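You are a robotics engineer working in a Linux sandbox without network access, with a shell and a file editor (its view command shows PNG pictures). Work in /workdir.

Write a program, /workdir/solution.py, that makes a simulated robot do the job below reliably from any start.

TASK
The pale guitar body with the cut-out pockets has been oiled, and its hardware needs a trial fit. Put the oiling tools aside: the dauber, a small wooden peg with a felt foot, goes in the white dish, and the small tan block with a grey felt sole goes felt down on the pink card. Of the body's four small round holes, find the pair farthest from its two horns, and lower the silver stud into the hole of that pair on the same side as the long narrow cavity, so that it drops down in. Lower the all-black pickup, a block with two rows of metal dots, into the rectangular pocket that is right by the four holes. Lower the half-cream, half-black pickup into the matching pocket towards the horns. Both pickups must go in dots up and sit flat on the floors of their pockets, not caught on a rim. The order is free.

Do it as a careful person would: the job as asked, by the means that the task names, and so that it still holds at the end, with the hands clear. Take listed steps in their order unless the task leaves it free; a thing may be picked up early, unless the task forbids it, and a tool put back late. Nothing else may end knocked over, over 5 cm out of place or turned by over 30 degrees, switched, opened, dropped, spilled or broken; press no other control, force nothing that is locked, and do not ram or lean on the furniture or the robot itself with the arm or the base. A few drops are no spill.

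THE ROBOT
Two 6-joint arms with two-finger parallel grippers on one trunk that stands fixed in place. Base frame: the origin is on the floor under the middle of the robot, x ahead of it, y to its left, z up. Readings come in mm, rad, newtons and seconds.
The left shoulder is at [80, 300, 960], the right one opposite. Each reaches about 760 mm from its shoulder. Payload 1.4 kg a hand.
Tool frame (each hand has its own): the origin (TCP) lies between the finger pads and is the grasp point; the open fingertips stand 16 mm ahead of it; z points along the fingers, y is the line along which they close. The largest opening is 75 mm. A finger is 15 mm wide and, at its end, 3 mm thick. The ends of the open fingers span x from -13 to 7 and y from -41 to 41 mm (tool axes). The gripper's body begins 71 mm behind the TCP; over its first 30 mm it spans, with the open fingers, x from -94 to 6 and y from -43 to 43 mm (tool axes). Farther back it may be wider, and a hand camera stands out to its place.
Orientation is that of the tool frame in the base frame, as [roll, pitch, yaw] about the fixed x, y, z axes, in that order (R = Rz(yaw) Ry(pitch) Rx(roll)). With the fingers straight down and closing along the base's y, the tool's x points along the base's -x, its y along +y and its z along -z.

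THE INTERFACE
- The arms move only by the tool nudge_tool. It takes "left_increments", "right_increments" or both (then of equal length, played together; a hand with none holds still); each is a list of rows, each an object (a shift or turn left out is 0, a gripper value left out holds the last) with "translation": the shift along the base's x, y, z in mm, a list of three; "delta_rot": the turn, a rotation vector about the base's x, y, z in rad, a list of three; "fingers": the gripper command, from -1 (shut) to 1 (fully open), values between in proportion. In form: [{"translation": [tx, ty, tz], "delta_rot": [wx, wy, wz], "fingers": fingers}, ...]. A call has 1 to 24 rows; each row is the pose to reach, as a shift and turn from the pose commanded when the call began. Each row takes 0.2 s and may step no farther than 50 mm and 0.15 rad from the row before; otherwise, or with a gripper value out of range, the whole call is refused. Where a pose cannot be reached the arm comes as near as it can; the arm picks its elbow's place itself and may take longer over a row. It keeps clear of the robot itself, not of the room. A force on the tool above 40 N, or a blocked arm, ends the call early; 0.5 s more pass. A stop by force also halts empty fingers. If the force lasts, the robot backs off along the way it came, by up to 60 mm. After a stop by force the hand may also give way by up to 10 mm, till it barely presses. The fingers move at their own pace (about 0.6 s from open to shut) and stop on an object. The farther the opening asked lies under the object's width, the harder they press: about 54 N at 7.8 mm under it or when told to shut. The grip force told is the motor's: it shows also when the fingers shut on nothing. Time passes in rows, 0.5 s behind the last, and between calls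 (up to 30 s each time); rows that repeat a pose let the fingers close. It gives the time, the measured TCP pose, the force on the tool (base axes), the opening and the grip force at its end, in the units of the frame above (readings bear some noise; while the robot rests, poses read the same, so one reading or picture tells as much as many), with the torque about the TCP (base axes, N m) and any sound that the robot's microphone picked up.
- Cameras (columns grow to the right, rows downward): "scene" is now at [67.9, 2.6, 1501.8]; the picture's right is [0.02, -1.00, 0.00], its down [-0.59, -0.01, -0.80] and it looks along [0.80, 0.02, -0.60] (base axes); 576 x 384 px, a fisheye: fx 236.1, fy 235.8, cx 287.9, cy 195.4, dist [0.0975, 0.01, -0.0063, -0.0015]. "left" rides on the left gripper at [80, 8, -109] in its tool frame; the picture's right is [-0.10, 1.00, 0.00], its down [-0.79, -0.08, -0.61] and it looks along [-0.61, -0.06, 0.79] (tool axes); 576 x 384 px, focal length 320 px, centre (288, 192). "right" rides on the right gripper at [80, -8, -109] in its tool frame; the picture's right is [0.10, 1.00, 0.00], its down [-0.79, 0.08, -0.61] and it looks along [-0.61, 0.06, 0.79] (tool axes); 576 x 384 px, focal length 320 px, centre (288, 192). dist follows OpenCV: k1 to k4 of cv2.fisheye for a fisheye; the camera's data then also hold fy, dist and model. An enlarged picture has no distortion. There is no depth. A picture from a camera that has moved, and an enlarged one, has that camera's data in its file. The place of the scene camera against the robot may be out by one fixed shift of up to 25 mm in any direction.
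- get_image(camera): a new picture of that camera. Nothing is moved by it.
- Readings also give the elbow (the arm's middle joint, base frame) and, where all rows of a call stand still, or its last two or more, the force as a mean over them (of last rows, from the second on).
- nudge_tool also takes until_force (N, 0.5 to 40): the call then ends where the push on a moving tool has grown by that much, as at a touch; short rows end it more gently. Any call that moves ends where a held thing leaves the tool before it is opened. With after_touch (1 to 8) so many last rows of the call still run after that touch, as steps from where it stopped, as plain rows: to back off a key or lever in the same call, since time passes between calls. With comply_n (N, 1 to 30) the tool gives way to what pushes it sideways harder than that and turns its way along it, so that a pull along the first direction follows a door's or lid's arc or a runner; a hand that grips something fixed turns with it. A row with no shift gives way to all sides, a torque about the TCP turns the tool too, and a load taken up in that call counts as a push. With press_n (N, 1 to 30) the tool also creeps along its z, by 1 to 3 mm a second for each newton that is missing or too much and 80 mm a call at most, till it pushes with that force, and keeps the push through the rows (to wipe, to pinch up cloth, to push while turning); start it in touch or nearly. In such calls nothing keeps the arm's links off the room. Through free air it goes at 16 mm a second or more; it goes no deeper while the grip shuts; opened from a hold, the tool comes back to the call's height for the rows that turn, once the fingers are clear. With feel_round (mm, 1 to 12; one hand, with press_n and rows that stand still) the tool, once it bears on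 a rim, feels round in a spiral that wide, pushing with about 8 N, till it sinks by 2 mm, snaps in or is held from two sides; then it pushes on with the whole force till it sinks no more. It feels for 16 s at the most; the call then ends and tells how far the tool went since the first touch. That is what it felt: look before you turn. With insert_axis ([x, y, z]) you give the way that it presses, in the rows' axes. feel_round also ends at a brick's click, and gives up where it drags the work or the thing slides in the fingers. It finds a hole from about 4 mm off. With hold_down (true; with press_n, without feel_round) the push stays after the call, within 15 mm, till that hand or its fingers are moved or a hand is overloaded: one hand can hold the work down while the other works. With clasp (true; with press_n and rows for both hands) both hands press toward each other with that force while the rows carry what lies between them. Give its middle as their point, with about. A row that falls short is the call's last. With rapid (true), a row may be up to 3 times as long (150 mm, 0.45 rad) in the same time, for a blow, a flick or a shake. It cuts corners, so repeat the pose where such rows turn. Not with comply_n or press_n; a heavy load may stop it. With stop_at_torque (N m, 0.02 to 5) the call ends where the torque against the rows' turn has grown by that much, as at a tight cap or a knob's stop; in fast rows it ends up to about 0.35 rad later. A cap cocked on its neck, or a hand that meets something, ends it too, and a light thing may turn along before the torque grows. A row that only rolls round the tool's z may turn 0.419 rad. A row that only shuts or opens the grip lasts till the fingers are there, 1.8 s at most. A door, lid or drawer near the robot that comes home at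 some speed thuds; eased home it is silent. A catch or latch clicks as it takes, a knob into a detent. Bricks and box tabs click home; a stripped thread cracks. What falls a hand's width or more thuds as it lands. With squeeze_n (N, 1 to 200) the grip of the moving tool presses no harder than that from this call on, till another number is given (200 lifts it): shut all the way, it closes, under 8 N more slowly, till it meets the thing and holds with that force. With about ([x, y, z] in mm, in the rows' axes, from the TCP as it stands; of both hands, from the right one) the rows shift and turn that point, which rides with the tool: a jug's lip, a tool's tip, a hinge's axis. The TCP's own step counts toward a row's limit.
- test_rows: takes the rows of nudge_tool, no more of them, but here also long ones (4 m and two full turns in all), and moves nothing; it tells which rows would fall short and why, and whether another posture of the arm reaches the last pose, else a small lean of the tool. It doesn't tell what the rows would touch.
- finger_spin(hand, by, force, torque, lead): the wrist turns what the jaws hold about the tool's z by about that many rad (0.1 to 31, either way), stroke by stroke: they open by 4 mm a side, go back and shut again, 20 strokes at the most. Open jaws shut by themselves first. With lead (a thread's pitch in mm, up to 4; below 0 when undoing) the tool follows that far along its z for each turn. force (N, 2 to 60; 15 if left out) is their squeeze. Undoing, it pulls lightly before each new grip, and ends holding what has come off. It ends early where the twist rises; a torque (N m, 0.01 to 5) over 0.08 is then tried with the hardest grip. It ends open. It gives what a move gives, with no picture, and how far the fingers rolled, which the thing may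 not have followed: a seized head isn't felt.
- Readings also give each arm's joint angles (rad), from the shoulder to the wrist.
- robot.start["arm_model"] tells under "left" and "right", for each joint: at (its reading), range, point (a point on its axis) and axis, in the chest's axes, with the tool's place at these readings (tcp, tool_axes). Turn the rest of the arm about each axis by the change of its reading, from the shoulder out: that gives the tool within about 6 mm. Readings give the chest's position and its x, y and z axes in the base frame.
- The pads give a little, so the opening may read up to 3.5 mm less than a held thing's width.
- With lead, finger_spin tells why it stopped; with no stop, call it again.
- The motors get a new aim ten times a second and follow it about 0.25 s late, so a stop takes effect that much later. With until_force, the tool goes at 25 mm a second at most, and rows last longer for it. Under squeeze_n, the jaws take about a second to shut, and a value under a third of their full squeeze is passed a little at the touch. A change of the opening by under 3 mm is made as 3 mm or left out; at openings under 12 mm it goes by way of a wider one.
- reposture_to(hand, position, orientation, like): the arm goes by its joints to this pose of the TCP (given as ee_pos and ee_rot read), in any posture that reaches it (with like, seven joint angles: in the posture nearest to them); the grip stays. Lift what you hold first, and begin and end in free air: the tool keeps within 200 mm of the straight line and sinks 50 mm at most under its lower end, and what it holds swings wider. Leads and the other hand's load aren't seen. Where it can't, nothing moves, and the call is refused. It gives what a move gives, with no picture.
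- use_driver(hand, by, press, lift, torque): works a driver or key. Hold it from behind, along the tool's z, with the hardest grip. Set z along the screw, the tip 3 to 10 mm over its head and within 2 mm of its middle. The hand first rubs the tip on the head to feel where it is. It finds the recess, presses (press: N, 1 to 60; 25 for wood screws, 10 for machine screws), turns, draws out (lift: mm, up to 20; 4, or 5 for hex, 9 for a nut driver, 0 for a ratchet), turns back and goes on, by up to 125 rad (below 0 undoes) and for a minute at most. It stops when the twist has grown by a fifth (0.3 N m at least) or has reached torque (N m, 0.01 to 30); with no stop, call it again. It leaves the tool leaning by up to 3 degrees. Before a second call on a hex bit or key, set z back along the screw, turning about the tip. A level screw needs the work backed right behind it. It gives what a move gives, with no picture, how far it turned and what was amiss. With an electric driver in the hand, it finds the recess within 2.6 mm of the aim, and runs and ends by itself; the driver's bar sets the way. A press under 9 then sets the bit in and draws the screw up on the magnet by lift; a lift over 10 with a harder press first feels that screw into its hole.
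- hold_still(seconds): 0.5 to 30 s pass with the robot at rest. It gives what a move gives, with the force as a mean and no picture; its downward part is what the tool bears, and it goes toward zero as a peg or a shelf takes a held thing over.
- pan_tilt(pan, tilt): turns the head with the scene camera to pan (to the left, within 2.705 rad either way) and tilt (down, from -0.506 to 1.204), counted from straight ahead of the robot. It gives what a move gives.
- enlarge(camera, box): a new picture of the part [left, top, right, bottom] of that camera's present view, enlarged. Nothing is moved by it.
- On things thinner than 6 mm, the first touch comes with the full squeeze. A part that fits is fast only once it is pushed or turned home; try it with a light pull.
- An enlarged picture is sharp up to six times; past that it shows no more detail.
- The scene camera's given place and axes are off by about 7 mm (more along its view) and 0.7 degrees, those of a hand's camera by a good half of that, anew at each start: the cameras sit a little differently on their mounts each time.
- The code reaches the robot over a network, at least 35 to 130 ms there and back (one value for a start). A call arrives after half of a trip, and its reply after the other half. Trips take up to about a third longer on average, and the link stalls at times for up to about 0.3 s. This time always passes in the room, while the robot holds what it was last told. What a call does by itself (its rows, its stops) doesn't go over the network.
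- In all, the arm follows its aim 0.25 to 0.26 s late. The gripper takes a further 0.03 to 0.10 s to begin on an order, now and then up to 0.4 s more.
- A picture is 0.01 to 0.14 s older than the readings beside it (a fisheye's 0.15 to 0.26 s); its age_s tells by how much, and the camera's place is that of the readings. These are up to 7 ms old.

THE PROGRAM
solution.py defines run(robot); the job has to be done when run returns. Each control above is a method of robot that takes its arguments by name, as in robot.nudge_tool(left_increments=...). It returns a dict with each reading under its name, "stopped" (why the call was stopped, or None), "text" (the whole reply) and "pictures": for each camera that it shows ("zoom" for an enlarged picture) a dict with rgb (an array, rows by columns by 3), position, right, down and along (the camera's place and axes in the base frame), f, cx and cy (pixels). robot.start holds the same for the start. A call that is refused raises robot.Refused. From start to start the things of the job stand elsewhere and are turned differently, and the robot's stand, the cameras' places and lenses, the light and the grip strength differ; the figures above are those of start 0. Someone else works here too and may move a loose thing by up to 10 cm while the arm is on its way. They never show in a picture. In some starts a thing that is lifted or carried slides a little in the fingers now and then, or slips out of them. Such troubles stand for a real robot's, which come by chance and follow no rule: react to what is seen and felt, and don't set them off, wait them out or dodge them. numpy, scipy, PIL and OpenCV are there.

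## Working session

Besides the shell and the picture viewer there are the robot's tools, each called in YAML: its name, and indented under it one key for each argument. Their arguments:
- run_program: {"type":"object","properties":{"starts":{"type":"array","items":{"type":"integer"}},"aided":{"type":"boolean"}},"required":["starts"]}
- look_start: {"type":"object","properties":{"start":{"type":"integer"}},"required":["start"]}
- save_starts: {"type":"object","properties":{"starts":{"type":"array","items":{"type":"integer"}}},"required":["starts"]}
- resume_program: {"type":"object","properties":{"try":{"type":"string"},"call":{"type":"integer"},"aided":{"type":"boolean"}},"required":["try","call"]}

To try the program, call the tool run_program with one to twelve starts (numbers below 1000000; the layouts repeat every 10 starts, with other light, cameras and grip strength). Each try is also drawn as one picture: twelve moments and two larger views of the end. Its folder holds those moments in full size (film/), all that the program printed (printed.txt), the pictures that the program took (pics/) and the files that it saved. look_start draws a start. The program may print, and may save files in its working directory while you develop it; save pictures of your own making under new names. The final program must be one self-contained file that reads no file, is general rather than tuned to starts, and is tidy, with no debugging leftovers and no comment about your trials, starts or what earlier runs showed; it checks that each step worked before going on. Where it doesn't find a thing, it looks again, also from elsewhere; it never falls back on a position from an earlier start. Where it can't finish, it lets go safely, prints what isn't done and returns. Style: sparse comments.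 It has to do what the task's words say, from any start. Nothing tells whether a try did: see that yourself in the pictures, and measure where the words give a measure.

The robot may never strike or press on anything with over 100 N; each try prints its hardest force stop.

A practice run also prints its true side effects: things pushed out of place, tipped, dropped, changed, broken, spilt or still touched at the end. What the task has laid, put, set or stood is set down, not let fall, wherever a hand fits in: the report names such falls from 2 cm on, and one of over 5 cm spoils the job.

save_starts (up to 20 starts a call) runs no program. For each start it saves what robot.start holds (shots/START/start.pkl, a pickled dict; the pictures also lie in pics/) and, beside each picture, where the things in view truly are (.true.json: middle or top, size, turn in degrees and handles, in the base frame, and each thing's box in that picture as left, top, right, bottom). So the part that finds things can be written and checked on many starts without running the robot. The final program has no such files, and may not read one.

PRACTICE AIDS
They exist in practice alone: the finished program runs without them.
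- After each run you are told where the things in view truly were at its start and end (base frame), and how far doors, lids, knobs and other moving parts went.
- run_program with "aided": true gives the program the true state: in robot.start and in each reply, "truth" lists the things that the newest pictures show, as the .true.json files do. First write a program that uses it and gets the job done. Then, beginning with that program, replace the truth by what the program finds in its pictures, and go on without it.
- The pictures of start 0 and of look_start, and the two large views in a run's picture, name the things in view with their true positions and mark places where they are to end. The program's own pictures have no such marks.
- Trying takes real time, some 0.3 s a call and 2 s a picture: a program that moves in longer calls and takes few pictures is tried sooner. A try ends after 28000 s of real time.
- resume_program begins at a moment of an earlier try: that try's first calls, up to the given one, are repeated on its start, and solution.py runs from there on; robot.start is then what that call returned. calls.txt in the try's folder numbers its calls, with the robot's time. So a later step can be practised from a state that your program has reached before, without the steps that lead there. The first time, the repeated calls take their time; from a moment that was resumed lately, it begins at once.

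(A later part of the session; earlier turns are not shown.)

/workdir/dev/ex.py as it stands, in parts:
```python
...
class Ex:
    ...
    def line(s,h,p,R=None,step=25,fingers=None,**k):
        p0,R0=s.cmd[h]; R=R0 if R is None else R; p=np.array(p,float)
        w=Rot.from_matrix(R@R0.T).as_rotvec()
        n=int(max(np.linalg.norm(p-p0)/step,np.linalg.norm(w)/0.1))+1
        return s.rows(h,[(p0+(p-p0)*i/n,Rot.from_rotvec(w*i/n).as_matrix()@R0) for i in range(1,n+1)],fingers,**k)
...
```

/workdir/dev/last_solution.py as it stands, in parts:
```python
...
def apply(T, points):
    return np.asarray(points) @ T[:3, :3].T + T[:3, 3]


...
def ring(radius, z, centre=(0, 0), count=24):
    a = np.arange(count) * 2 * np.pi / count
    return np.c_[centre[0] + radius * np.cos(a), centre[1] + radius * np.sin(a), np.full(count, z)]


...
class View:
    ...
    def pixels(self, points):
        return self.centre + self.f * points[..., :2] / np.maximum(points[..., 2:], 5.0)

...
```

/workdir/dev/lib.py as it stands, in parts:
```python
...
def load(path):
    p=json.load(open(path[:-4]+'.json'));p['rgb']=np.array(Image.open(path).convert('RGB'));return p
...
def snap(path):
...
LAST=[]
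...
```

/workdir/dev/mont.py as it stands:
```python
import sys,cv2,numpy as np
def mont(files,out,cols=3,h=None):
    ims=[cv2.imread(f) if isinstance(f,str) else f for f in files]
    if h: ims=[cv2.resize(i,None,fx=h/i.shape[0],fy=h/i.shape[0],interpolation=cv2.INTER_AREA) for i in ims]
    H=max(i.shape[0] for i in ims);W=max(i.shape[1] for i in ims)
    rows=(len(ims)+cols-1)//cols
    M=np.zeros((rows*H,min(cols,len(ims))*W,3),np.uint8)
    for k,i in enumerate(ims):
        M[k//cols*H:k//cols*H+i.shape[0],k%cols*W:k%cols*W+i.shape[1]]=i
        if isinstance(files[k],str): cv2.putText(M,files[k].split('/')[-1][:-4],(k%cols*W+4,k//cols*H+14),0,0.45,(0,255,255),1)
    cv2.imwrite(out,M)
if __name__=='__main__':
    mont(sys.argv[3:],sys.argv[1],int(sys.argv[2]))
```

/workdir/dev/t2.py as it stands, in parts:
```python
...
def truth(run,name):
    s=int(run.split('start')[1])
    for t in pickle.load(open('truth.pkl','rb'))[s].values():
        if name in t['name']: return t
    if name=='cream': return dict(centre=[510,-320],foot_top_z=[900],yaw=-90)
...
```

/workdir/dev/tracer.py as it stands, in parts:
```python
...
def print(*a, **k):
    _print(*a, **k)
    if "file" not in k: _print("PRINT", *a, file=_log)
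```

```bash
cd /workdir; for r in 21 23; do echo == $r; awk '/^choose stud/{n++} n==1' runs/022_start$r/trace.txt | grep -E "LOOK|send|choose|insert|take|PRINT" | cut -c1-175 | head -48; done
```

```text
== 21
choose stud ('right', '0.0 0.0', '[ -16.7 -196.5   -4.2] head 6.4 tilt 37.5 roll 0.0', '[-51.4  82.4  37.8] head 36.2 tilt 37.5 roll 0.0', False)
    send r 22 t 251.7 miss [2.  1.9 0.1] gap 30.7 F [-3.0, -1.2, -0.6] room 1.04 [ -34.5 -199.2   50.9] head 6.0 tilt 37.6 roll 0.1  
    send r 4 t 253.5 miss [ 0.1  0.1 -0.3] gap 30.7 F [4.0, 0.9, 2.1] room 1.08 [ -27.1 -196.8   24.2] head 6.6 tilt 37.3 roll 0.0  
    send r 4 t 254.8 miss [-0.6  0.2  0.5] gap 30.7 F [0.6, -0.8, 2.7] room 1.10 [ -26.3 -196.6   19.7] head 6.2 tilt 37.4 roll 0.1  
    send r 4 t 256.4 miss [ 0.7 -0.7 -0.4] gap 30.7 F [3.0, 0.3, 1.9] room 1.14 [ -19.  -196.8   -0.7] head 6.6 tilt 37.8 roll -0.2  
    send r 4 t 257.8 miss [-0.2 -0.2  0.2] gap 30.7 F [-0.1, -1.0, 1.9] room 1.14 [ -18.6 -196.2   -3.2] head 6.2 tilt 37.7 roll -0.0  
    send r 2 t 259.0 miss [ 0.   0.  -0.1] gap 11.3 F [-1.1, -0.6, 1.7] room 1.14 [ -18.6 -196.1   -3.3] head 6.3 tilt 37.6 roll 0.1  
take ok
    send r 4 t 260.6 miss [-0.4 -0.  -4.2] gap 11.3 F [-8.0, -1.7, -4.5] room 0.91 [ -19.1 -196.2   56.6] head 6.3 tilt 37.0 roll -0.0  
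    send r 14 t 264.1 miss [-0.9 -0.1  1.8] gap 11.3 F [-8.0, -7.9, -4.1] room 0.43 [-57.8  78.2  62.5] head 36.0 tilt 38.0 roll 0.6  
    send r 4 t 265.4 miss [-0.9  0.1 -3.2] gap 11.3 F [-5.8, -4.6, -2.3] room 0.45 [-57.9  78.4  53.6] head 36.4 tilt 37.3 roll 0.2  
LOOK stud along -9.11 across -0.21 over 13.80 rot [0.7 1.3 0.2] elev 30 slide [-0.1 -0.2  0.4 -1.1  0.1  0.8]
    send r 4 t 267.2 miss [ 0.7 -0.2  3.9] gap 11.3 F [-4.0, -4.1, -1.8] room 0.43 [-52.6  80.8  50.4] head 36.5 tilt 38.0 roll -1.2  
LOOK stud along -1.27 across -0.88 over 10.99 rot [ 0.2 -0.   0.3] elev 29 slide [-0.1 -0.2  0.5 -1.1  0.1  0.8]
    send r 4 t 268.9 miss [ 0.   0.5 -2.6] gap 11.3 F [-2.5, -2.3, 1.0] room 0.46 [-52.3  82.2  41.1] head 36.5 tilt 37.9 roll -1.3  
LOOK stud along -0.27 across 0.37 over 2.24 rot [-0.1  0.1  0.4] elev 29 slide [-0.1 -0.2  0.4 -1.1  0.2  0.8]
    send r 4 t 270.7 miss [1.1 1.  5.6] gap 11.3 F [3.5, 2.8, 2.2] room 0.48 [-51.3  83.4  40.1] head 36.3 tilt 38.5 roll -1.5  
LOOK stud along 1.21 across -0.08 over 0.55 rot [-0.1 -0.2  0.1] elev 29 slide [ 0.  -0.2  0.3 -1.1  0.6  0.8]
    send r 4 t 272.5 miss [ 0.9 -0.1  5.3] gap 11.3 F [8.8, 6.2, 5.4] room 0.51 [-50.9  83.9  39.7] head 36.4 tilt 39.2 roll -1.6  
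LOOK stud along 2.51 across -0.28 over 0.68 rot [ 0.3 -0.8  0.1] elev 28 slide [ 0.  -0.2  0.3 -1.1  0.7  0.8]
    send r 4 t 274.4 miss [-1.1 -0.  -4.1] gap 11.3 F [-5.4, -5.2, -3.1] room 0.49 [-50.9  82.5  41.4] head 36.2 tilt 38.7 roll -1.7  
    send r 4 t 275.8 miss [ 0.1 -0.1 -2.8] gap 11.3 F [3.1, 2.5, 0.7] room 0.48 [-50.4  83.1  43.1] head 36.3 tilt 38.8 roll -1.6  
    send r 4 t 277.1 miss [-0.7 -0.9 -2.2] gap 11.3 F [-1.5, -1.7, -2.9] room 0.48 [-51.1  82.4  44. ] head 36.3 tilt 38.8 roll -1.6  
LOOK stud along 1.14 across 0.31 over 4.74 rot [ 0.1 -0.5  0.3] elev 28 slide [-0.  -0.2  0.3 -1.1  0.5  0.8]
    send r 4 t 278.8 miss [ 0.2 -0.1 -2.6] gap 11.3 F [6.1, 4.4, 2.8] room 0.52 [-52.8  81.6  39.7] head 36.5 tilt 38.7 roll -1.5  
LOOK stud along -0.83 across 0.43 over 0.55 rot [ 0.1 -0.4  0.4] elev 28 slide [ 0.  -0.2  0.3 -1.1  0.6  0.8]
    send r 4 t 280.5 miss [-0.  -0.7  0.1] gap 11.3 F [-2.5, -1.9, -4.2] room 0.51 [-54.6  82.7  41.6] head 36.6 tilt 38.6 roll -1.6  
LOOK stud along -1.63 across 0.71 over 2.75 rot [-0.1 -0.3  0.3] elev 28 slide [ 0.  -0.2  0.3 -1.1  0.7  0.8]
    send r 4 t 282.2 miss [ 0.9 -1.2  4.2] gap 11.3 F [4.3, 3.9, 1.5] room 0.49 [-52.7  81.   46.1] head 36.4 tilt 38.8 roll -1.6  
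LOOK stud along -1.04 across -1.01 over 7.30 rot [ 0.1 -0.6  0.2] elev 28 slide [-0.  -0.2  0.3 -1.   0.5  0.8]
    send r 4 t 284.0 miss [-1.   1.6 -1.5] gap 11.3 F [7.3, 5.5, 2.9] room 0.50 [-52.6  80.6  41.4] head 36.2 tilt 38.6 roll -1.7  
LOOK stud along -1.49 across -0.91 over 2.45 rot [-0.1 -0.4  0.1] elev 29 slide [ 0.1 -0.2  0.2 -1.   0.6  0.7]
    send r 4 t 285.8 miss [ 0.2 -0.5 -0.7] gap 11.3 F [0.5, -0.3, -2.1] room 0.51 [-52.9  80.9  41.2] head 36.3 tilt 38.5 roll -1.6  
LOOK stud along -1.50 across -0.71 over 2.33 rot [-0.1 -0.4  0.1] elev 29 slide [ 0.1 -0.2  0.2 -1.   0.6  0.7]
    send r 4 t 287.7 miss [-0.4 -0.3 -2.3] gap 11.3 F [-4.5, -4.3, -3.8] room 0.51 [-53.5  81.2  39.6] head 36.1 tilt 38.5 roll -1.6  
LOOK stud along -2.16 across -0.28 over 0.82 rot [-0.2 -0.2 -0. ] elev 29 slide [ 0.1 -0.2  0.1 -1.   0.8  0.7]
    send r 4 t 289.4 miss [-0.7  0.3  1.3] gap 11.3 F [-5.9, -4.8, -2.9] room 0.50 [-53.8  81.9  42.8] head 36.3 tilt 38.5 roll -1.5  
LOOK stud along -1.68 across 0.98 over 4.08 rot [-0.1 -0.3  0.1] elev 29 slide [ 0.  -0.2  0.3 -1.   0.6  0.7]
    send r 4 t 291.2 miss [ 1.2 -0.9  0.2] gap 11.3 F [-4.9, -3.2, -2.9] room 0.49 [-53.8  83.   42.3] head 36.4 tilt 38.5 roll -1.5  
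LOOK stud along -0.80 across 0.93 over 3.68 rot [-0.2 -0.3  0.1] elev 29 slide [ 0.  -0.2  0.3 -1.   0.6  0.7]
    send r 4 t 293.1 miss [ 0.3 -0.4 -1.8] gap 11.3 F [-9.6, -6.9, -4.6] room 0.50 [-52.9  81.4  40.3] head 36.1 tilt 38.4 roll -1.6  
LOOK stud along -1.14 across -0.45 over 1.41 rot [-0.2 -0.3  0. ] elev 29 slide [ 0.  -0.2  0.3 -1.   0.6  0.7]
    send r 4 t 294.9 miss [1.4 1.4 5.5] gap 11.3 F [5.5, 4.9, 3.0] room 0.53 [-51.3  82.8  39.8] head 36.4 tilt 39.4 roll -1.5  
LOOK stud along 1.48 across -0.32 over 0.61 rot [ 0.3 -0.8  0.2] elev 28 slide [ 0.  -0.2  0.3 -1.   0.7  0.7]
    send r 4 t 296.7 miss [0.7 1.1 5.6] gap 11.3 F [9.1, 6.2, 5.0] room 0.54 [-50.4  83.9  39.8] head 36.4 tilt 40.0 roll -1.4  
LOOK stud along 3.27 across 0.10 over 0.85 rot [ 0.7 -1.4  0.2] elev 27 slide [ 0.  -0.2  0.2 -0.9  0.8  0.7]
    send r 4 t 298.4 miss [-1.2 -1.7 -4.1] gap 11.3 F [-6.3, -3.8, -4.5] room 0.52 [-51.6  82.2  41.4] head 36.4 tilt 39.2 roll -1.5  
    send r 4 t 299.8 miss [-1.1 -0.2 -2.4] gap 11.3 F [-0.8, -0.2, -0.6] room 0.52 [-51.1  82.5  43.3] head 36.4 tilt 39.5 roll -1.5  
== 23
choose stud ('right', '0.4 0.6', '[ -28.  -194.4   -6. ] head 10.6 tilt 55.0 roll -0.0', '[-52.4  81.8  36. ] head 35.4 tilt 55.0 roll -0.0', False)
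    send r 24 t 220.9 miss [-0.9  2.8 -4.2] gap 31.3 F [-4.5, -1.8, -0.6] room 1.18 [ -62.6 -240.5   54.4] head 6.2 tilt 53.6 roll -0.2  
    send r 2 t 221.9 miss [1.  2.  2.9] gap 31.3 F [-5.2, -0.6, -0.4] room 1.17 [ -53.9 -197.1   47.7] head 11.0 tilt 55.2 roll -0.2  
    send r 4 t 223.9 miss [-1.1 -0.8  0.5] gap 31.3 F [-0.1, -0.2, 2.0] room 1.17 [ -42.4 -196.2   22.8] head 10.5 tilt 54.7 roll -0.2  
    send r 4 t 225.3 miss [0.  0.3 0. ] gap 31.3 F [-1.0, -1.2, 2.0] room 1.18 [ -39.  -195.    17.4] head 10.6 tilt 55.1 roll -0.2  
    send r 4 t 226.9 miss [ 0.6 -0.5 -0.8] gap 31.3 F [-8.3, -1.7, -0.7] room 1.17 [ -29.7 -191.5   -2.9] head 10.9 tilt 54.9 roll 0.2  
    send r 4 t 228.5 miss [0.4 0.5 1.2] gap 31.3 F [-4.1, -0.7, 0.4] room 1.17 [ -27.6 -192.9   -4.1] head 10.5 tilt 55.2 roll 0.1  
    send r 4 t 229.9 miss [ 0.5  0.1 -0.1] gap 31.3 F [-2.1, -0.7, 0.1] room 1.17 [ -27.1 -193.6   -5.7] head 10.5 tilt 55.0 roll -0.1  
    send r 4 t 231.3 miss [ 0.4  0.5 -0.4] gap 31.3 F [1.1, -0.6, 0.8] room 1.18 [ -27.3 -192.3   -6.4] head 10.7 tilt 55.2 roll -0.0  
    send r 2 t 232.5 miss [ 0.1 -0.1  0. ] gap 11.5 F [-0.4, -0.5, 0.9] room 1.17 [ -27.2 -192.4   -6.4] head 10.6 tilt 55.2 roll 0.0  
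take ok
    send r 4 t 234.0 miss [-2.2 -1.  -2.8] gap 11.5 F [-0.8, -0.9, -2.6] room 1.00 [ -29.5 -192.3   54.8] head 10.7 tilt 54.6 roll -0.0  
    send r 14 t 237.4 miss [0.4 0.6 3.6] gap 11.5 F [-9.1, -5.1, -2.9] room 0.42 [-58.1  76.5  61.2] head 35.0 tilt 55.2 roll 0.3  
    send r 4 t 238.8 miss [-0.1 -1.4 -5.3] gap 11.5 F [7.6, 4.1, 2.2] room 0.48 [-59.3  75.6  48.2] head 35.3 tilt 54.8 roll -0.1  
LOOK stud along -10.98 across -1.13 over 10.63 rot [-1.6 -0.7 -0.2] elev 13 slide [ 0.2 -0.1  0.   0.7 -0.3 -1. ]
    send r 4 t 240.7 miss [ 0.3 -2.4  0.9] gap 11.5 F [-1.1, -0.4, -0.3] room 0.45 [-55.1  81.   41.3] head 35.3 tilt 54.9 roll 0.9  
LOOK stud along -2.93 across 0.13 over 5.80 rot [-0.1 -0.5 -0.2] elev 12 slide [ 0.2 -0.1  0.1  0.7 -0.6 -1. ]
    send r 4 t 242.7 miss [0.4 0.1 2.2] gap 11.5 F [-5.5, -3.2, -2.0] room 0.44 [-52.3  81.9  41.6] head 35.3 tilt 55.2 roll 0.9  
LOOK stud along -0.50 across 0.13 over 6.01 rot [-0.1 -0.3 -0.1] elev 12 slide [ 0.2 -0.1 -0.1  0.7 -0.2 -1. ]
    send r 4 t 244.6 miss [ 0.2  0.5 -1.1] gap 11.5 F [0.7, 0.6, 1.8] room 0.44 [-51.9  82.8  38.2] head 35.4 tilt 55.3 roll 0.9  
LOOK stud along 0.63 across -0.04 over 2.50 rot [-0.  -0.4 -0. ] elev 12 slide [ 0.2 -0.1  0.   0.7 -0.2 -1. ]
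    send r 4 t 246.7 miss [ 0.7 -0.2 -0.7] gap 11.5 F [-2.1, -0.9, -0.6] room 0.45 [-51.4  82.   38. ] head 35.2 tilt 55.3 roll 0.9  
LOOK stud along 0.61 across -0.50 over 2.33 rot [ 0.  -0.4 -0.1] elev 12 slide [ 0.2 -0.1  0.   0.7 -0.3 -1. ]
    send r 4 t 248.7 miss [-0.2  0.1 -2.2] gap 11.5 F [4.2, 3.5, 0.3] room 0.46 [-52.2  82.2  36.4] head 35.5 tilt 55.4 roll 1.1  
LOOK stud along -0.95 across -0.25 over 0.04 rot [ 0.1 -0.1  0.1] elev 12 slide [ 0.7 -0.2 -0.6  0.7 -0.1 -1. ]
    send r 4 t 250.7 miss [-0.2  0.5  3. ] gap 11.5 F [-7.9, -5.1, -2.1] room 0.42 [-51.   81.9  41.2] head 35.3 tilt 55.2 roll 1.0  
LOOK stud along 0.68 across -0.50 over 5.65 rot [-0.1 -0.2  0. ] elev 12 slide [ 0.2 -0.1 -0.1  0.7 -0.1 -1. ]
    send r 4 t 252.6 miss [-0.2  0.2 -3.9] gap 11.5 F [3.6, 2.5, 0.4] room 0.46 [-51.6  82.   35.4] head 35.3 tilt 55.3 roll 1.0  
LOOK stud along 0.96 across -1.39 over -0.65 rot [-0.1 -0.2 -0.2] elev 12 slide [-0.2 -0.   0.5  0.7 -0.1 -1. ]
    send r 4 t 254.6 miss [-0.2 -0.2  0.6] gap 11.5 F [1.7, 1.2, -1.1] room 0.45 [-51.7  80.5  38.6] head 34.9 tilt 55.1 roll 0.9  
LOOK stud along -0.63 across -0.25 over 2.80 rot [-0.  -0.4 -0.3] elev 12 slide [ 0.2 -0.1 -0.1  0.7 -0.4 -1. ]
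    send r 4 t 256.4 miss [-2.2 -0.3  1.1] gap 11.5 F [-0.7, -1.2, 0.3] room 0.44 [-54.3  81.9  39.9] head 35.1 tilt 54.7 roll 0.9  
LOOK stud along -2.29 across 1.04 over 4.20 rot [-0.5  0.1 -0.2] elev 13 slide [ 0.2 -0.1 -0.   0.7 -0.1 -1. ]
    send r 4 t 258.1 miss [ 0.8 -1.   1.5] gap 11.5 F [-7.2, -5.1, -0.5] room 0.42 [-53.   83.4  40.6] head 35.2 tilt 54.8 roll 0.9  
LOOK stud along -0.26 across 1.34 over 5.21 rot [-0.3 -0.  -0.1] elev 13 slide [ 0.2 -0.1 -0.   0.7 -0.2 -1. ]
    send r 4 t 260.0 miss [ 1.1  0.4 -1.3] gap 11.5 F [-5.8, -3.8, -0.5] room 0.43 [-51.4  83.4  37.9] head 35.2 tilt 55.1 roll 0.9  
LOOK stud along 1.21 across 0.45 over 2.43 rot [-0.2 -0.1 -0.2] elev 12 slide [ 0.1 -0.1  0.1  0.7 -0.1 -0.9]
    send r 4 t 261.9 miss [-0.2  0.4  0.4] gap 11.5 F [3.2, 2.7, 0.3] room 0.43 [-52.1  82.9  39. ] head 35.6 tilt 55.0 roll 1.0  
LOOK stud along 0.21 across 0.72 over 2.69 rot [-0.3  0.1  0.2] elev 13 slide [ 0.1 -0.1  0.1  0.7 -0.1 -0.9]
    send r 4 t 263.9 miss [ 0.3 -0.1 -0.8] gap 11.5 F [4.5, 3.1, 1.4] room 0.43 [-51.6  82.3  37.9] head 35.5 tilt 54.9 roll 1.0  
LOOK stud along 0.02 across 0.01 over 1.81 rot [-0.2  0.1  0.1] elev 13 slide [ 0.3 -0.1 -0.1  0.7 -0.1 -0.9]
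    send r 4 t 265.8 miss [0.7 1.8 4.3] gap 11.5 F [10.5, 7.2, 3.1] room 0.45 [-50.4  83.2  35.7] head 35.4 tilt 55.5 roll 1.0  
LOOK stud along 2.22 across 0.32 over -0.07 rot [ 0.2 -0.5  0.1] elev 12 slide [ 0.2 -0.1  0.1  0.7 -0.2 -1. ]
    send r 4 t 267.7 miss [1.4 0.5 4. ] gap 11.5 F [6.9, 4.3, 2.9] room 0.48 [-49.4  84.1  35.4] head 35.4 tilt 56.3 roll 0.9  
LOOK stud along 3.72 across -0.20 over -0.20 rot [ 0.6 -1.2  0.1] elev 11 slide [ 0.3 -0.1 -0.2  0.7 -0.2 -1. ]
    send r 4 t 269.8 miss [-0.5 -1.1 -6. ] gap 11.5 F [-2.6, -1.2, -2.3] room 0.46 [-50.6  84.1  35.9] head 35.5 tilt 55.8 roll 1.0  
    send r 4 t 271.2 miss [-0.5 -1.7  2.1] gap 11.5 F [-2.5, -1.6, -1.8] room 0.42 [-50.2  82.4  44.1] head 35.4 tilt 55.7 roll 1.0  
LOOK stud along 1.57 across -1.32 over 8.48 rot [ 0.2 -0.5  0. ] elev 12 slide [ 0.3 -0.1 -0.2  0.7 -0.1 -0.9]
```

```bash
cd /workdir; for r in 21 23; do echo == $r; grep -n "LOOK stud" runs/022_start$r/trace.txt | awk '$9 < -0.9' | cut -c1-130 | head -20; grep -c "LOOK stud" runs/022_start$r/trace.txt; done; ls runs/014_start21 runs/015_start21 runs/016_start21 runs/017_start21 | head -60; cat dev/exp2.py | head -70; for d in runs/01[4-7]*; do echo $d; tail -12 $d/printed.txt | cut -c1-200; done | head -120
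```

```text
== 21
241
== 23
258
runs/014_start21:
calls.txt
film
film.png
log.pkl
pics
printed.txt
solution.py

runs/015_start21:
calls.txt
film
film.png
fit_001_survey.jpg
fit_002_inspect.jpg
fit_003_inspect.jpg
fit_004_inspect.jpg
fit_005_inspect.jpg
fit_006_inspect.jpg
fit_007_inspect.jpg
fit_008_inspect.jpg
fit_009_inspect.jpg
fit_010_guitar.jpg
fit_011_guitar.jpg
fit_012_thing.jpg
fit_013_thing.jpg
fit_014_thing.jpg
fit_015_held.jpg
fit_016_guitar.jpg
fit_017_held.jpg
fit_018_guitar.jpg
fit_019_held.jpg
fit_020_guitar.jpg
fit_021_held.jpg
fit_022_guitar.jpg
fit_023_held.jpg
fit_024_guitar.jpg
fit_025_held.jpg
fit_026_guitar.jpg
fit_027_held.jpg
fit_028_guitar.jpg
fit_029_held.jpg
fit_030_guitar.jpg
fit_031_held.jpg
fit_032_guitar.jpg
fit_033_held.jpg
fit_034_guitar.jpg
fit_035_held.jpg
fit_036_guitar.jpg
fit_037_held.jpg
fit_038_guitar.jpg
fit_039_held.jpg
fit_040_guitar.jpg
looks.pkl
pics
printed.txt
snap_010.pkl
snap_011.pkl
snap_012.pkl
snap_013.pkl
def run(robot):
    job=Job(robot);world=job.world
    for arm in job.arms:
        arm.travel(pose(arm.reading[:3, 3] + [-15, 0, 110], arm.reading[:3, :3]));arm.park()
    world.aim_head();world.survey()
    for thing in world.things: world.search(thing)
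    thing=job.stud
    for _ in range(3):
        world.locate(thing)
        pick,place,spot=job.choose(thing);arm=pick.arm
        if not arm.calibrated: world.calibrate(arm)
        try: job.take(thing,pick);break
        except Failed: job.withdraw(arm)
    first=job.goal(thing);spin=wrap(bearing((place.tool @ arm.hold)[:, 0]) - bearing(first[:, 0]))
    seat=lambda h,o=(0,0): raised(pose((*o,0))@first,h)@pose(rot=spin*UP)@inv(arm.hold)
    def look():
        views = [world.hand_view(arm), world.hand_view(arm, np.vstack([apply(T @ arm.hold, thing.shape.points) for T in (arm.tool, seat(24))]))]
        world.sight_held(arm, views[1]);world.sight_guitar(arm, views);thing.T = arm.tool @ arm.hold
    rel=lambda: (thing.T.__setitem__(slice(None),arm.tool@arm.hold), (arm.tool@arm.hold)[:3,3]-first[:3,3]-26*UP)[1]
    job.cross(arm,seat(44));look()
    for o in ((0,0),(1.5,0),(0,1.5),(-2,0),(0,-2.5),(0,0)):
        arm.settle(seat(33,o),1,3,tries=3);look();arm.settle(seat(31,o),.8,3,tries=3)
        a=rel();t=arm.state['time_s']
        arm.send([arm.reading],press_n=6,feel_round=4,insert_axis=[0,0,-1])
        b=rel();txt=arm.state['text']
        try: look()
        except Failed as e: print(e)
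        print(o,'from',a,'to',b,'seen',rel(),'lean %.1f'%(lean_of(thing.T)/DEG),'t %.1f'%(arm.state['time_s']-t),arm.state['stopped'],[l for l in txt.split('\n') if not l.startswith(('left','right_','right j','chest','head','time'))])
        arm.move(raised(arm.tool,34-b[2]-26),step=8)
runs/014_start21
runs/014_start22
runs/015_start21
(0, 0) from [0.6 0.  7.8] to [12.9 10.9 -2.1] seen [9.7 5.1 0.1] lean 11.0 t 18.2 None ['the right tool went since the first touch: [1.4, 1.6, -1.9]']
(1.5, 0) from [-2.5 -2.2  1.3] to [-1.1 -2.8 -2.8] seen [-0.5 -1.6 -6.3] lean 1.6 t 4.9 stopped in row 1 (right hand): it sank and bears again, or is held from two sides; the commanded pose is now the
(0, 1.5) from [-1.1 -0.3 -1.1] to [ 6.4  6.5 -6.7] seen [ 2.7  1.2 -6.7] lean 5.9 t 22.3 None ['the right tool went since the first touch: [0.4, 0.3, -2.1]']
(-2, 0) from [-5.3 -4.6 -3.6] to [ 1.  3. -9.] seen [-1.  -0.2 -8. ] lean 8.8 t 20.1 None ['the right tool went since the first touch: [-0.4, -0.3, -4.0]']
(0, -2.5) from [-4.7 -4.9 -5.1] to [ -0.2   1.5 -11.1] seen [ -1.4  -0.5 -10.1] lean 7.2 t 20.3 None ['the right tool went since the first touch: [-0.4, 0.2, -4.4]']
(0, 0) from [-3.7 -3.8 -6.8] to [  1.6   3.7 -11.5] seen [  0.7   1.5 -11.7] lean 7.6 t 20.6 None ['the right tool went since the first touch: [-0.4, 0.1, -3.5]']
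runs/016_start21
runs/016_start23
runs/017_start21
runs/017_start22
runs/017_start25
runs/017_start27
```

```bash
cd /workdir; cat > dev/t9.py <<'E'
import re,numpy as np,cv2,sys
ims=[]
for r in sys.argv[1:]:
    L=[l for l in open(f'runs/{r}/trace.txt') if l.startswith('LOOK stud')]
    d=np.array([[float(x) for x in re.findall(r'along (\S+) across (\S+) over (\S+)',l)[0]] for l in L])
    im=np.full((700,900,3),255,np.uint8)
    for k in range(-5,6):
        cv2.line(im,(400+80*k,0),(400+80*k,700),(220,220,220) if k else (0,0,0));cv2.line(im,(0,350+80*k),(900,350+80*k),(220,220,220) if k else (0,0,0))
    c=d[d[:,2]<1.0];print(r,np.percentile(c[:,2],[0,10,50,90]))
    for a,b,o in c: cv2.putText(im,'%.1f'%o,(int(400+80*a)-10,int(350-80*b)+4),0,.42,(0,0,255) if o<np.percentile(c[:,2],15) else (0,0,0))
    ims.append(im)
cv2.imwrite('m.png',np.hstack(ims))
E
python3 dev/t9.py 022_start21 022_start23; grep -n -B3 "LOOK stud along -0.83 across 0.43" runs/022_start21/trace.txt | cut -c1-120;  grep -n -B3 "LOOK stud along -0.95 across -0.25\|LOOK stud along 0.96 across -1.39" runs/022_start23/trace.txt | cut -c1-120
```

```text
022_start21 [-0.79  -0.214  0.55   0.746]
022_start23 [-0.75  -0.358 -0.055  0.297]
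283-    send r 4 t 278.8 miss [ 0.2 -0.1 -2.6] gap 11.3 F [6.1, 4.4, 2.8] room 0.52 [-52.8  81.6  39.7] head 36.5 tilt 3
284-  held #122 share 0.99 hits 164 moved(cam) [ 0.6 -0.2 -0.1] [0.5 0.4 1.3] [-47.5  85.    0.8] yaw 30.8 lean 0.5 pad 
285-  guitar True #123 share 0.99 hits 376 moved(cam) [-0.6  0.2 -0.2] [-0.  -0.1  0. ] tool [-53.2  82.1  39.5] head 36
286:LOOK stud along -0.83 across 0.43 over 0.55 rot [ 0.1 -0.4  0.4] elev 28 slide [ 0.  -0.2  0.3 -1.1  0.6  0.8]
238-    send r 4 t 248.7 miss [-0.2  0.1 -2.2] gap 11.5 F [4.2, 3.5, 0.3] room 0.46 [-52.2  82.2  36.4] head 35.5 tilt 5
239-  held #99 share 0.97 hits 198 moved(cam) [-0.8 -0.2 -0.9] [-0.   0.1 -1.2] [-47.8  85.2   0.6] yaw 23.6 lean 0.2 pa
240-  guitar True #100 share 0.99 hits 438 moved(cam) [0.4 0.7 0.2] [-0.1  0.1  0. ] tool [-51.9  81.8  35.8] head 35.4 
241:LOOK stud along -0.95 across -0.25 over 0.04 rot [ 0.1 -0.1  0.1] elev 12 slide [ 0.7 -0.2 -0.6  0.7 -0.1 -1. ]
--
246-    send r 4 t 252.6 miss [-0.2  0.2 -3.9] gap 11.5 F [3.6, 2.5, 0.4] room 0.46 [-51.6  82.   35.4] head 35.3 tilt 5
247-  held #103 share 0.94 hits 194 moved(cam) [-0.8 -0.2  0.6] [-0.1  0.1 -1.2] [-46.   85.9  -0.3] yaw 23.4 lean 0.3 p
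248-  guitar True #104 share 0.98 hits 426 moved(cam) [1.  0.3 0.2] [-0.1  0.1  0.1] tool [-50.9  81.3  35.1] head 35.1 
249:LOOK stud along 0.96 across -1.39 over -0.65 rot [-0.1 -0.2 -0.2] elev 12 slide [-0.2 -0.   0.5  0.7 -0.1 -1. ]
```

View /workdir/m.png

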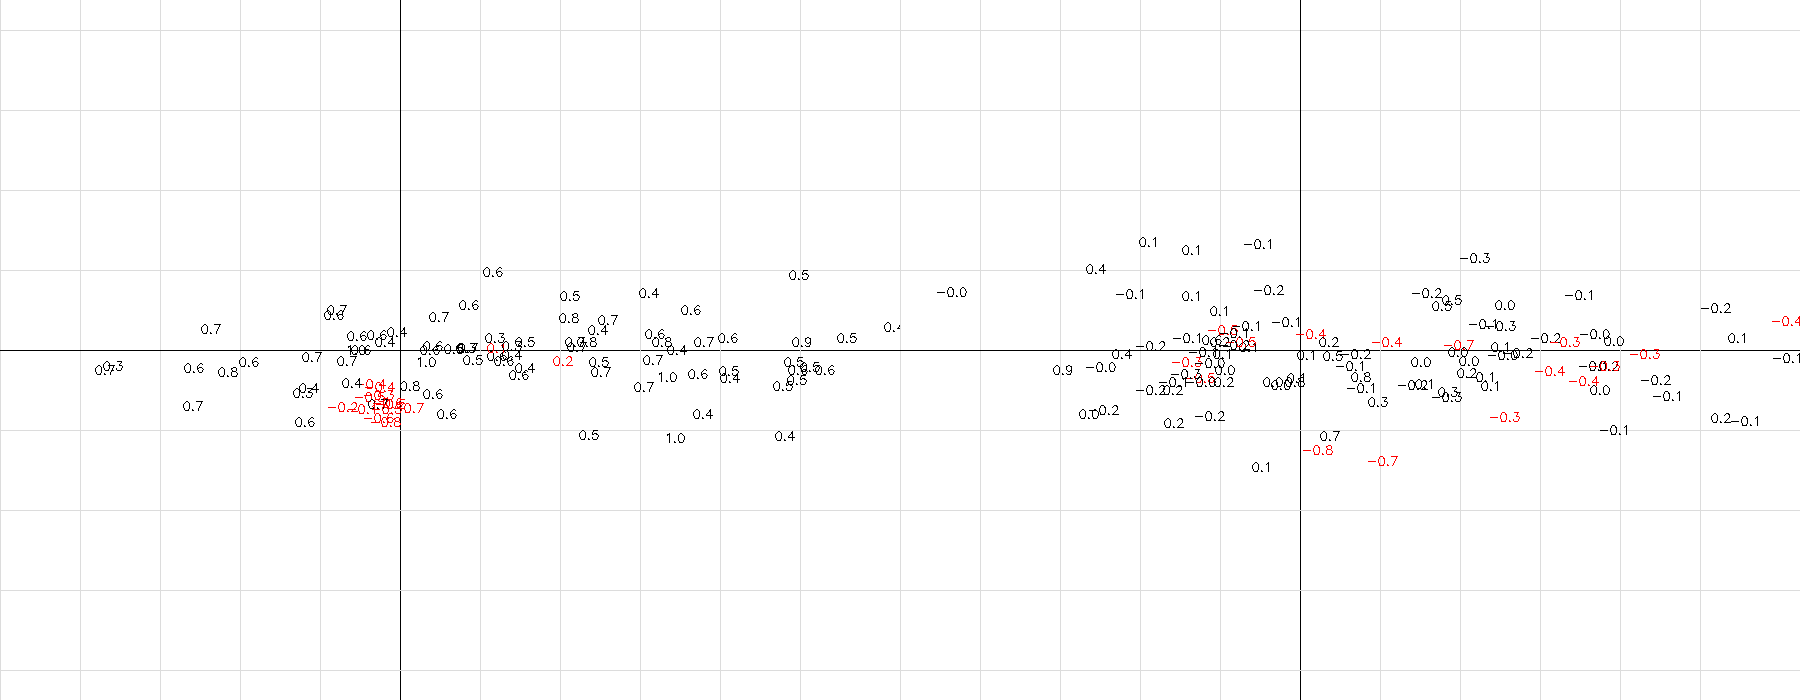

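```bash
cd /workdir; grep -E "LOOK stud|send r" runs/022_start21/trace.txt | grep -B4 -A4 -E "LOOK stud.*over -0" | cut -c1-160 | head -70; grep -B2 -E "LOOK stud.*over -0" runs/022_start21/trace.txt | grep held | cut -c1-20 | tr '\n' ' '
```

```text
LOOK stud along -2.74 across -0.13 over 1.82 rot [-0.   0.2  0.1] elev 29 slide [ 0.1 -0.2  0.2 -0.8  0.7  0.6]
    send r 4 t 337.0 miss [0.9 0.7 5.3] gap 11.3 F [5.2, 4.4, 2.8] room 0.54 [-52.8  81.3  39.6] head 36.1 tilt 39.0 roll -0.9  
LOOK stud along -1.11 across -0.09 over 0.67 rot [ 0.4 -0.4  0. ] elev 28 slide [ 0.1 -0.2  0.1 -0.8  0.8  0.6]
    send r 4 t 338.8 miss [ 0.4 -0.3  4.3] gap 11.3 F [8.7, 7.1, 4.2] room 0.55 [-52.5  81.1  38.5] head 36.1 tilt 39.4 roll -1.0  
LOOK stud along -0.80 across -0.72 over -0.19 rot [ 0.3 -0.5 -0.1] elev 28 slide [ 0.1 -0.2  0.1 -0.8  1.1  0.6]
    send r 4 t 340.4 miss [-1.  -0.4 -5.6] gap 11.3 F [-5.0, -4.5, -4.0] room 0.55 [-52.7  79.7  39.6] head 36.1 tilt 39.1 roll -0.9  
    send r 4 t 341.8 miss [-1.1  0.4 -1.6] gap 11.3 F [-5.4, -5.2, -3.2] room 0.52 [-52.6  79.9  43.8] head 36.0 tilt 39.0 roll -1.1  
LOOK stud along -1.98 across -1.36 over 5.23 rot [ 0.3 -0.5 -0.1] elev 28 slide [ 0.2 -0.2  0.1 -0.8  0.8  0.6]
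    send r 4 t 343.5 miss [ 0.2 -0.1 -0.4] gap 11.3 F [-9.2, -8.4, -4.6] room 0.50 [-50.5  83.1  41.9] head 36.2 tilt 39.0 roll -1.0  
--
LOOK stud along 2.03 across -0.14 over 0.20 rot [ 0.3 -0.5  0.3] elev 26 slide [ 0.5 -0.2 -0.  -0.1  0.3 -0. ]
    send r 4 t 410.4 miss [-0.7  0.6  0.2] gap 11.5 F [1.6, 1.5, 0.4] room 0.55 [-49.8  81.9  43.5] head 36.3 tilt 40.5 roll -0.2  
LOOK stud along 1.76 across -0.20 over 6.56 rot [ 0.2 -0.4  0.3] elev 26 slide [ 0.5 -0.2  0.  -0.1  0.2  0. ]
    send r 4 t 412.2 miss [ 0.9 -0.6 -3.8] gap 11.5 F [5.9, 4.6, 1.5] room 0.61 [-52.4  81.9  36.7] head 36.5 tilt 40.6 roll -0.2  
LOOK stud along -0.35 across -0.57 over -0.31 rot [ 0.  -0.4  0.3] elev 26 slide [ 0.6 -0.2 -0.  -0.1  0.3 -0. ]
    send r 4 t 414.0 miss [-1.5  0.3  2.9] gap 11.5 F [2.2, 1.6, -1.4] room 0.59 [-53.4  80.4  42.1] head 36.4 tilt 40.4 roll -0.3  
LOOK stud along -2.32 across -0.36 over 5.06 rot [-0.1 -0.3  0.2] elev 26 slide [ 0.6 -0.2 -0.1 -0.   0.3 -0. ]
    send r 4 t 415.7 miss [0.6 1.  0.9] gap 11.5 F [-1.2, -1.5, -0.1] room 0.59 [-52.4  82.3  41.1] head 36.3 tilt 40.7 roll -0.1  
LOOK stud along 0.05 across -0.66 over 4.87 rot [ 0.3 -0.7  0. ] elev 26 slide [ 0.5 -0.2  0.1 -0.1  0.2 -0. ]
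    send r 4 t 417.6 miss [ 0.6 -0.3 -2.5] gap 11.5 F [5.5, 4.5, 2.1] room 0.61 [-52.4  80.9  37.7] head 36.2 tilt 40.8 roll -0.2  
LOOK stud along -1.15 across -0.48 over 0.43 rot [ 0.2 -0.5  0.1] elev 26 slide [ 0.6 -0.2 -0.1 -0.1  0.4 -0. ]
    send r 4 t 419.5 miss [0.1 0.2 3.9] gap 11.5 F [5.6, 4.5, 3.8] room 0.63 [-52.6  81.3  36.2] head 36.3 tilt 41.2 roll -0.2  
LOOK stud along -0.46 across -0.59 over -0.51 rot [ 0.4 -1.   0.1] elev 25 slide [ 0.5 -0.2  0.  -0.1  0.3 -0. ]
    send r 4 t 421.4 miss [-0.1  0.2  3.8] gap 11.5 F [5.5, 4.4, 3.6] room 0.64 [-52.6  81.4  36.1] head 36.3 tilt 41.2 roll -0.3  
LOOK stud along -0.19 across -0.68 over -0.48 rot [ 0.4 -1.1  0.1] elev 25 slide [ 0.5 -0.2  0.1 -0.1  0.2 -0. ]
    send r 4 t 423.0 miss [-0.5 -0.3 -5.9] gap 11.5 F [-2.0, -2.5, -3.1] room 0.63 [-52.9  80.8  37.3] head 36.2 tilt 41.1 roll -0.4  
    send r 4 t 424.4 miss [-0.1 -0.2  1.1] gap 11.5 F [-3.3, -2.1, -1.3] room 0.59 [-52.5  80.9  44.5] head 36.2 tilt 41.0 roll -0.2  
LOOK stud along -0.74 across -0.43 over 7.87 rot [ 0.3 -0.8  0. ] elev 26 slide [ 0.5 -0.2  0.1 -0.1  0.3 -0. ]
    send r 4 t 426.1 miss [-0.9 -0.7  0.2] gap 11.5 F [-0.3, -0.9, 1.4] room 0.60 [-52.6  81.7  41.1] head 36.4 tilt 40.8 roll -0.2  
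--
LOOK stud along -2.33 across -0.65 over 3.60 rot [ 0.5 -0.4 -0.3] elev 26 slide [ 0.5 -0.2 -0.  -0.   0.4 -0. ]
    send r 4 t 454.1 miss [-0.  -0.1 -1.2] gap 11.5 F [5.3, 3.6, 1.7] room 0.62 [-54.1  80.1  38.8] head 35.9 tilt 40.7 roll 0.1  
LOOK stud along -2.90 across -0.60 over 1.93 rot [ 0.3 -0.3 -0.3] elev 26 slide [ 0.6 -0.2 -0.1 -0.   0.4 -0. ]
    send r 4 t 455.7 miss [1.6 1.1 3.7] gap 11.5 F [6.4, 4.2, 2.4] room 0.64 [-52.3  81.   35.9] head 35.9 tilt 41.3 roll 0.1  
LOOK stud along -0.34 across -0.85 over -0.61 rot [ 0.7 -0.9 -0.2] elev 25 slide [ 0.5 -0.2  0.  -0.1  0.3 -0. ]
    send r 4 t 457.4 miss [-0.  -0.3  3.7] gap 11.5 F [4.5, 4.2, 2.8] room 0.65 [-52.2  80.6  35.9] head 36.0 tilt 41.6 roll 0.1  
LOOK stud along -0.26 across -0.91 over -0.79 rot [ 0.9 -1.1 -0.2] elev 25 slide [ 0.5 -0.2  0.  -0.   0.3 -0. ]
    send r 4 t 459.1 miss [-1.1 -0.7 -3. ] gap 11.5 F [-3.7, -4.3, -3.5] room 0.63 [-53.4  80.   40.1] head 36.0 tilt 41.3 roll 0.0  
    send r 4 t 460.5 miss [-0.1 -0.2 -1.9] gap 11.5 F [-4.5, -4.0, -2.1] room 0.63 [-52.6  80.5  41.9] head 36.0 tilt 41.5 roll 0.1  
LOOK stud along -0.79 across -0.53 over 5.50 rot [ 0.8 -1.  -0.2] elev 25 slide [ 0.5 -0.2  0.1 -0.   0.3 -0. ]
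    send r 4 t 462.3 miss [0.3 0.3 1.2] gap 11.5 F [-4.4, -4.2, -2.8] room 0.56 [-50.2  83.5  41.6] head 36.2 tilt 40.5 roll -0.1  
--
LOOK stud along 1.47 across -0.48 over 9.23 rot [ 0.5 -0.6  0. ] elev 26 slide [-0.1 -0.2  0.1  0.4  0.3 -0.4]
    send r 4 t 527.1 miss [-0.5  1.  -3.5] gap 11.5 F [5.7, 4.2, 3.6] room 0.60 [-52.8  81.2  38. ] head 36.1 tilt 40.4 roll 0.5  
LOOK stud along -1.22 across -0.54 over 0.26 rot [ 0.  -0.  -0.2] elev 26 slide [-0.1 -0.2 -0.   0.4  0.5 -0.4]
    send r 4 t 529.0 miss [0.2 0.6 4. ] gap 11.5 F [7.4, 5.1, 3.7] room 0.62 [-52.1  81.1  36.5] head 36.0 tilt 40.8 roll 0.5  
LOOK stud along -0.33 across -0.47 over -0.37 rot [ 0.3 -0.5 -0.2] elev 26 slide [-0.1 -0.2  0.   0.4  0.5 -0.4]
    send r 4 t 530.8 miss [-0.2 -0.   4. ] gap 11.5 F [4.5, 3.8, 3.2] room 0.63 [-52.5  81.3  36.6] head 36.1 tilt 41.1 roll 0.6  
LOOK stud along -0.44 across -0.43 over -0.42 rot [ 0.4 -0.7 -0.1] elev 26 slide [-0.1 -0.2  0.   0.4  0.5 -0.4]
    send r 4 t 532.6 miss [ 0.3 -0.4 -0. ] gap 11.5 F [-1.0, -1.4, -1.1] room 0.60 [-52.2  80.8  43.3] head 36.0 tilt 41.2 roll 0.5  
LOOK stud along -0.18 across -0.94 over 6.26 rot [ 0.5 -0.8 -0.2] elev 25 slide [-0.1 -0.2  0.1  0.4  0.3 -0.4]
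    send r 4 t 534.4 miss [-0.3 -0.4  0.2] gap 11.5 F [1.2, -0.4, 1.8] room 0.61 [-52.1  81.9  40.9] head 36.0 tilt 41.3 roll 0.5  
LOOK stud along 0.69 across -0.51 over 4.33 rot [ 0.7 -1.  -0.2] elev 25 slide [-0.1 -0.2  0.   0.4  0.3 -0.4]
--
LOOK stud along -2.58 across -0.23 over 0.64 rot [-0.  -0.  -0.3] elev 26 slide [ 0.2 -0.2 -0.4  0.4  0.9 -0.4]
    send r 4 t 566.9 miss [-0.   0.1  4.9] gap 11.5 F [4.9, 2.5, 3.2] room 0.64 [-53.6  80.7  37.3] head 36.0 tilt 41.4 roll 0.6  
LOOK stud along -1.90 across -0.16 over 0.55 rot [ 0.5 -0.6 -0.2] elev 25 slide [ 0.1 -0.2 -0.3  0.4  0.8 -0.4]
    send r 4 t 568.7 miss [0.8 0.5 3.8] gap 11.5 F [3.6, 1.9, 2.8] room 0.65 [-52.8  81.3  36.2] head 35.9 tilt 41.7 roll 0.5  
LOOK stud along -0.23 across -0.67 over -0.61 rot [ 0.7 -1.1 -0.3] elev 25 slide [-0.1 -0.2  0.   0.4  0.6 -0.4]
    send r 4 t 570.6 miss [-1.5 -1.4 -4. ] gap 11.5 F [-3.0, -2.1, -2.9] room 0.64 [-54.1  79.5  39.4] head 35.9 tilt 41.2 roll 0.4  
    send r 4 t 572.1 miss [-0.6 -0.4 -0.3] gap 11.5 F [-8.2, -7.1, -3.6] room 0.61 [-53.5  80.3  43.7] head 35.6 tilt 41.1 roll 0.5  
LOOK stud along -1.50 across -0.49 over 6.99 rot [ 0.4 -0.6 -0.5] elev 26 slide [-0.1 -0.2  0.   0.3  0.5 -0.3]
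    send r 4 t 573.7 miss [-0.8 -0.3 -0.9] gap 11.5 F [-7.0, -5.9, -3.7] room 0.60 [-51.9  82.6  40. ] head 35.8 tilt 41.0 roll 0.4  
--
LOOK stud along -0.61 across -0.42 over 0.36 rot [-0.5 -0.7 -0. ] elev 26 slide [ 0.8 -0.2  0.   0.3  0.4 -0.4]
    send r 4 t 641.3 miss [ 0.1 -0.2  2.1] gap 11.5 F [-1.6, -1.2, -1.9] room 0.58 [-52.4  82.1  42.1] head 36.2 tilt 40.5 roll -0.4  
LOOK stud along -1.21 across -0.41 over 4.55 rot [-0.6 -0.7  0. ] elev 26 slide [ 0.7 -0.2  0.   0.4  0.3 -0.4]
    send r 4 t 643.0 miss [0.5 0.2 3.8] gap 11.5 F [5.4, 3.2, 3.5] room 0.62 [-51.8  82.4  36.7] head 36.1 tilt 41.1 roll -0.5  
LOOK stud along -0.25 across -0.74 over -0.53 rot [-0.5 -1.1 -0. ] elev 26 slide [ 0.7 -0.2  0.   0.3  0.4 -0.4]
    send r 4 t 644.8 miss [-0.5 -0.   3.6] gap 11.5 F [-0.6, -0.3, 0.8] room 0.65 [-52.2  82.3  36.4] head 36.0 tilt 41.8 roll -0.6  
  held #182 share 0.   held #226 share 1.   held #234 share 1.   held #236 share 0.   held #270 share 0.   held #272 share 1.   held #312 share 0.   held #314 share 1.   held #352 share 0.   held #396 share 1.   held #398 share 1.   held #428 share 1.   held #646 share 0. 
```

```bash
cd /workdir/dev; cat > t7.py <<'E'
from lib import *
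ims=[]
for n in (236,272,228):
    name,w,a,kw=snap(f'../runs/022_start21/snap_{n+1:03d}.pkl')
    getattr(w,name)(*a,**kw)
    views,model,T,r,T0=LAST;v=views[1];S=4
    im=cv2.resize(v.rgb[...,::-1],None,fx=S,fy=S,interpolation=cv2.INTER_CUBIC)
    for c,rad,col in (((-47,85.6),4.9,(0,0,255)),((-47,84.0),4.9,(0,200,0))):
        p=v.pixels(apply(T,ring(rad,0,c,40)))
        for u in p: cv2.circle(im,tuple((((u+.5)*S-.5)*16).astype(int)),20,col,-1,cv2.LINE_AA,4)
    m=((p.mean(0)+.5)*S).astype(int);y0=max(m[1]-150,0)
    ims.append(im[y0:y0+420,m[0]-260:m[0]+260]);print(v.f)
cv2.imwrite('../m.png',np.hstack(ims))
E
python3 t7.py; python3 - <<'E'
import pickle
T=pickle.load(open('/workdir/dev/truth.pkl','rb'))
for n in ('lower tailpiece hole','bridge stud','guitar body','bridge pickup pocket','neck pickup pocket'): print(n,T[0][n])
E
```

```text
1008.8
1008.8
961.5
lower tailpiece hole {'name': 'lower tailpiece hole', 'top': [572.0, 28.0, 916.0], 'size': [10.0, 10.0], 'yaw': -15.0}
bridge stud {'name': 'bridge stud', 'centre': [600.0, -250.0, 918.0], 'size': [13.0, 13.0, 36.0], 'yaw': -90.0, 'tilt': 0, 'foot_top_z': [900.0, 937.0], 'box': [423, 185, 430, 193]}
guitar body {'name': 'guitar body', 'centre': [619.0, -56.0, 921.0], 'size': [435.0, 330.0, 42.0], 'yaw': -90.0, 'tilt': 0, 'foot_top_z': [900.0, 942.0], 'box': [241, 199, 366, 279]}
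bridge pickup pocket {'name': 'bridge pickup pocket', 'top': [613.0, -55.0, 924.0], 'size': [38.0, 72.0], 'yaw': -90.0}
neck pickup pocket {'name': 'neck pickup pocket', 'top': [614.0, -153.0, 924.0], 'size': [38.0, 72.0], 'yaw': -90.0}
```

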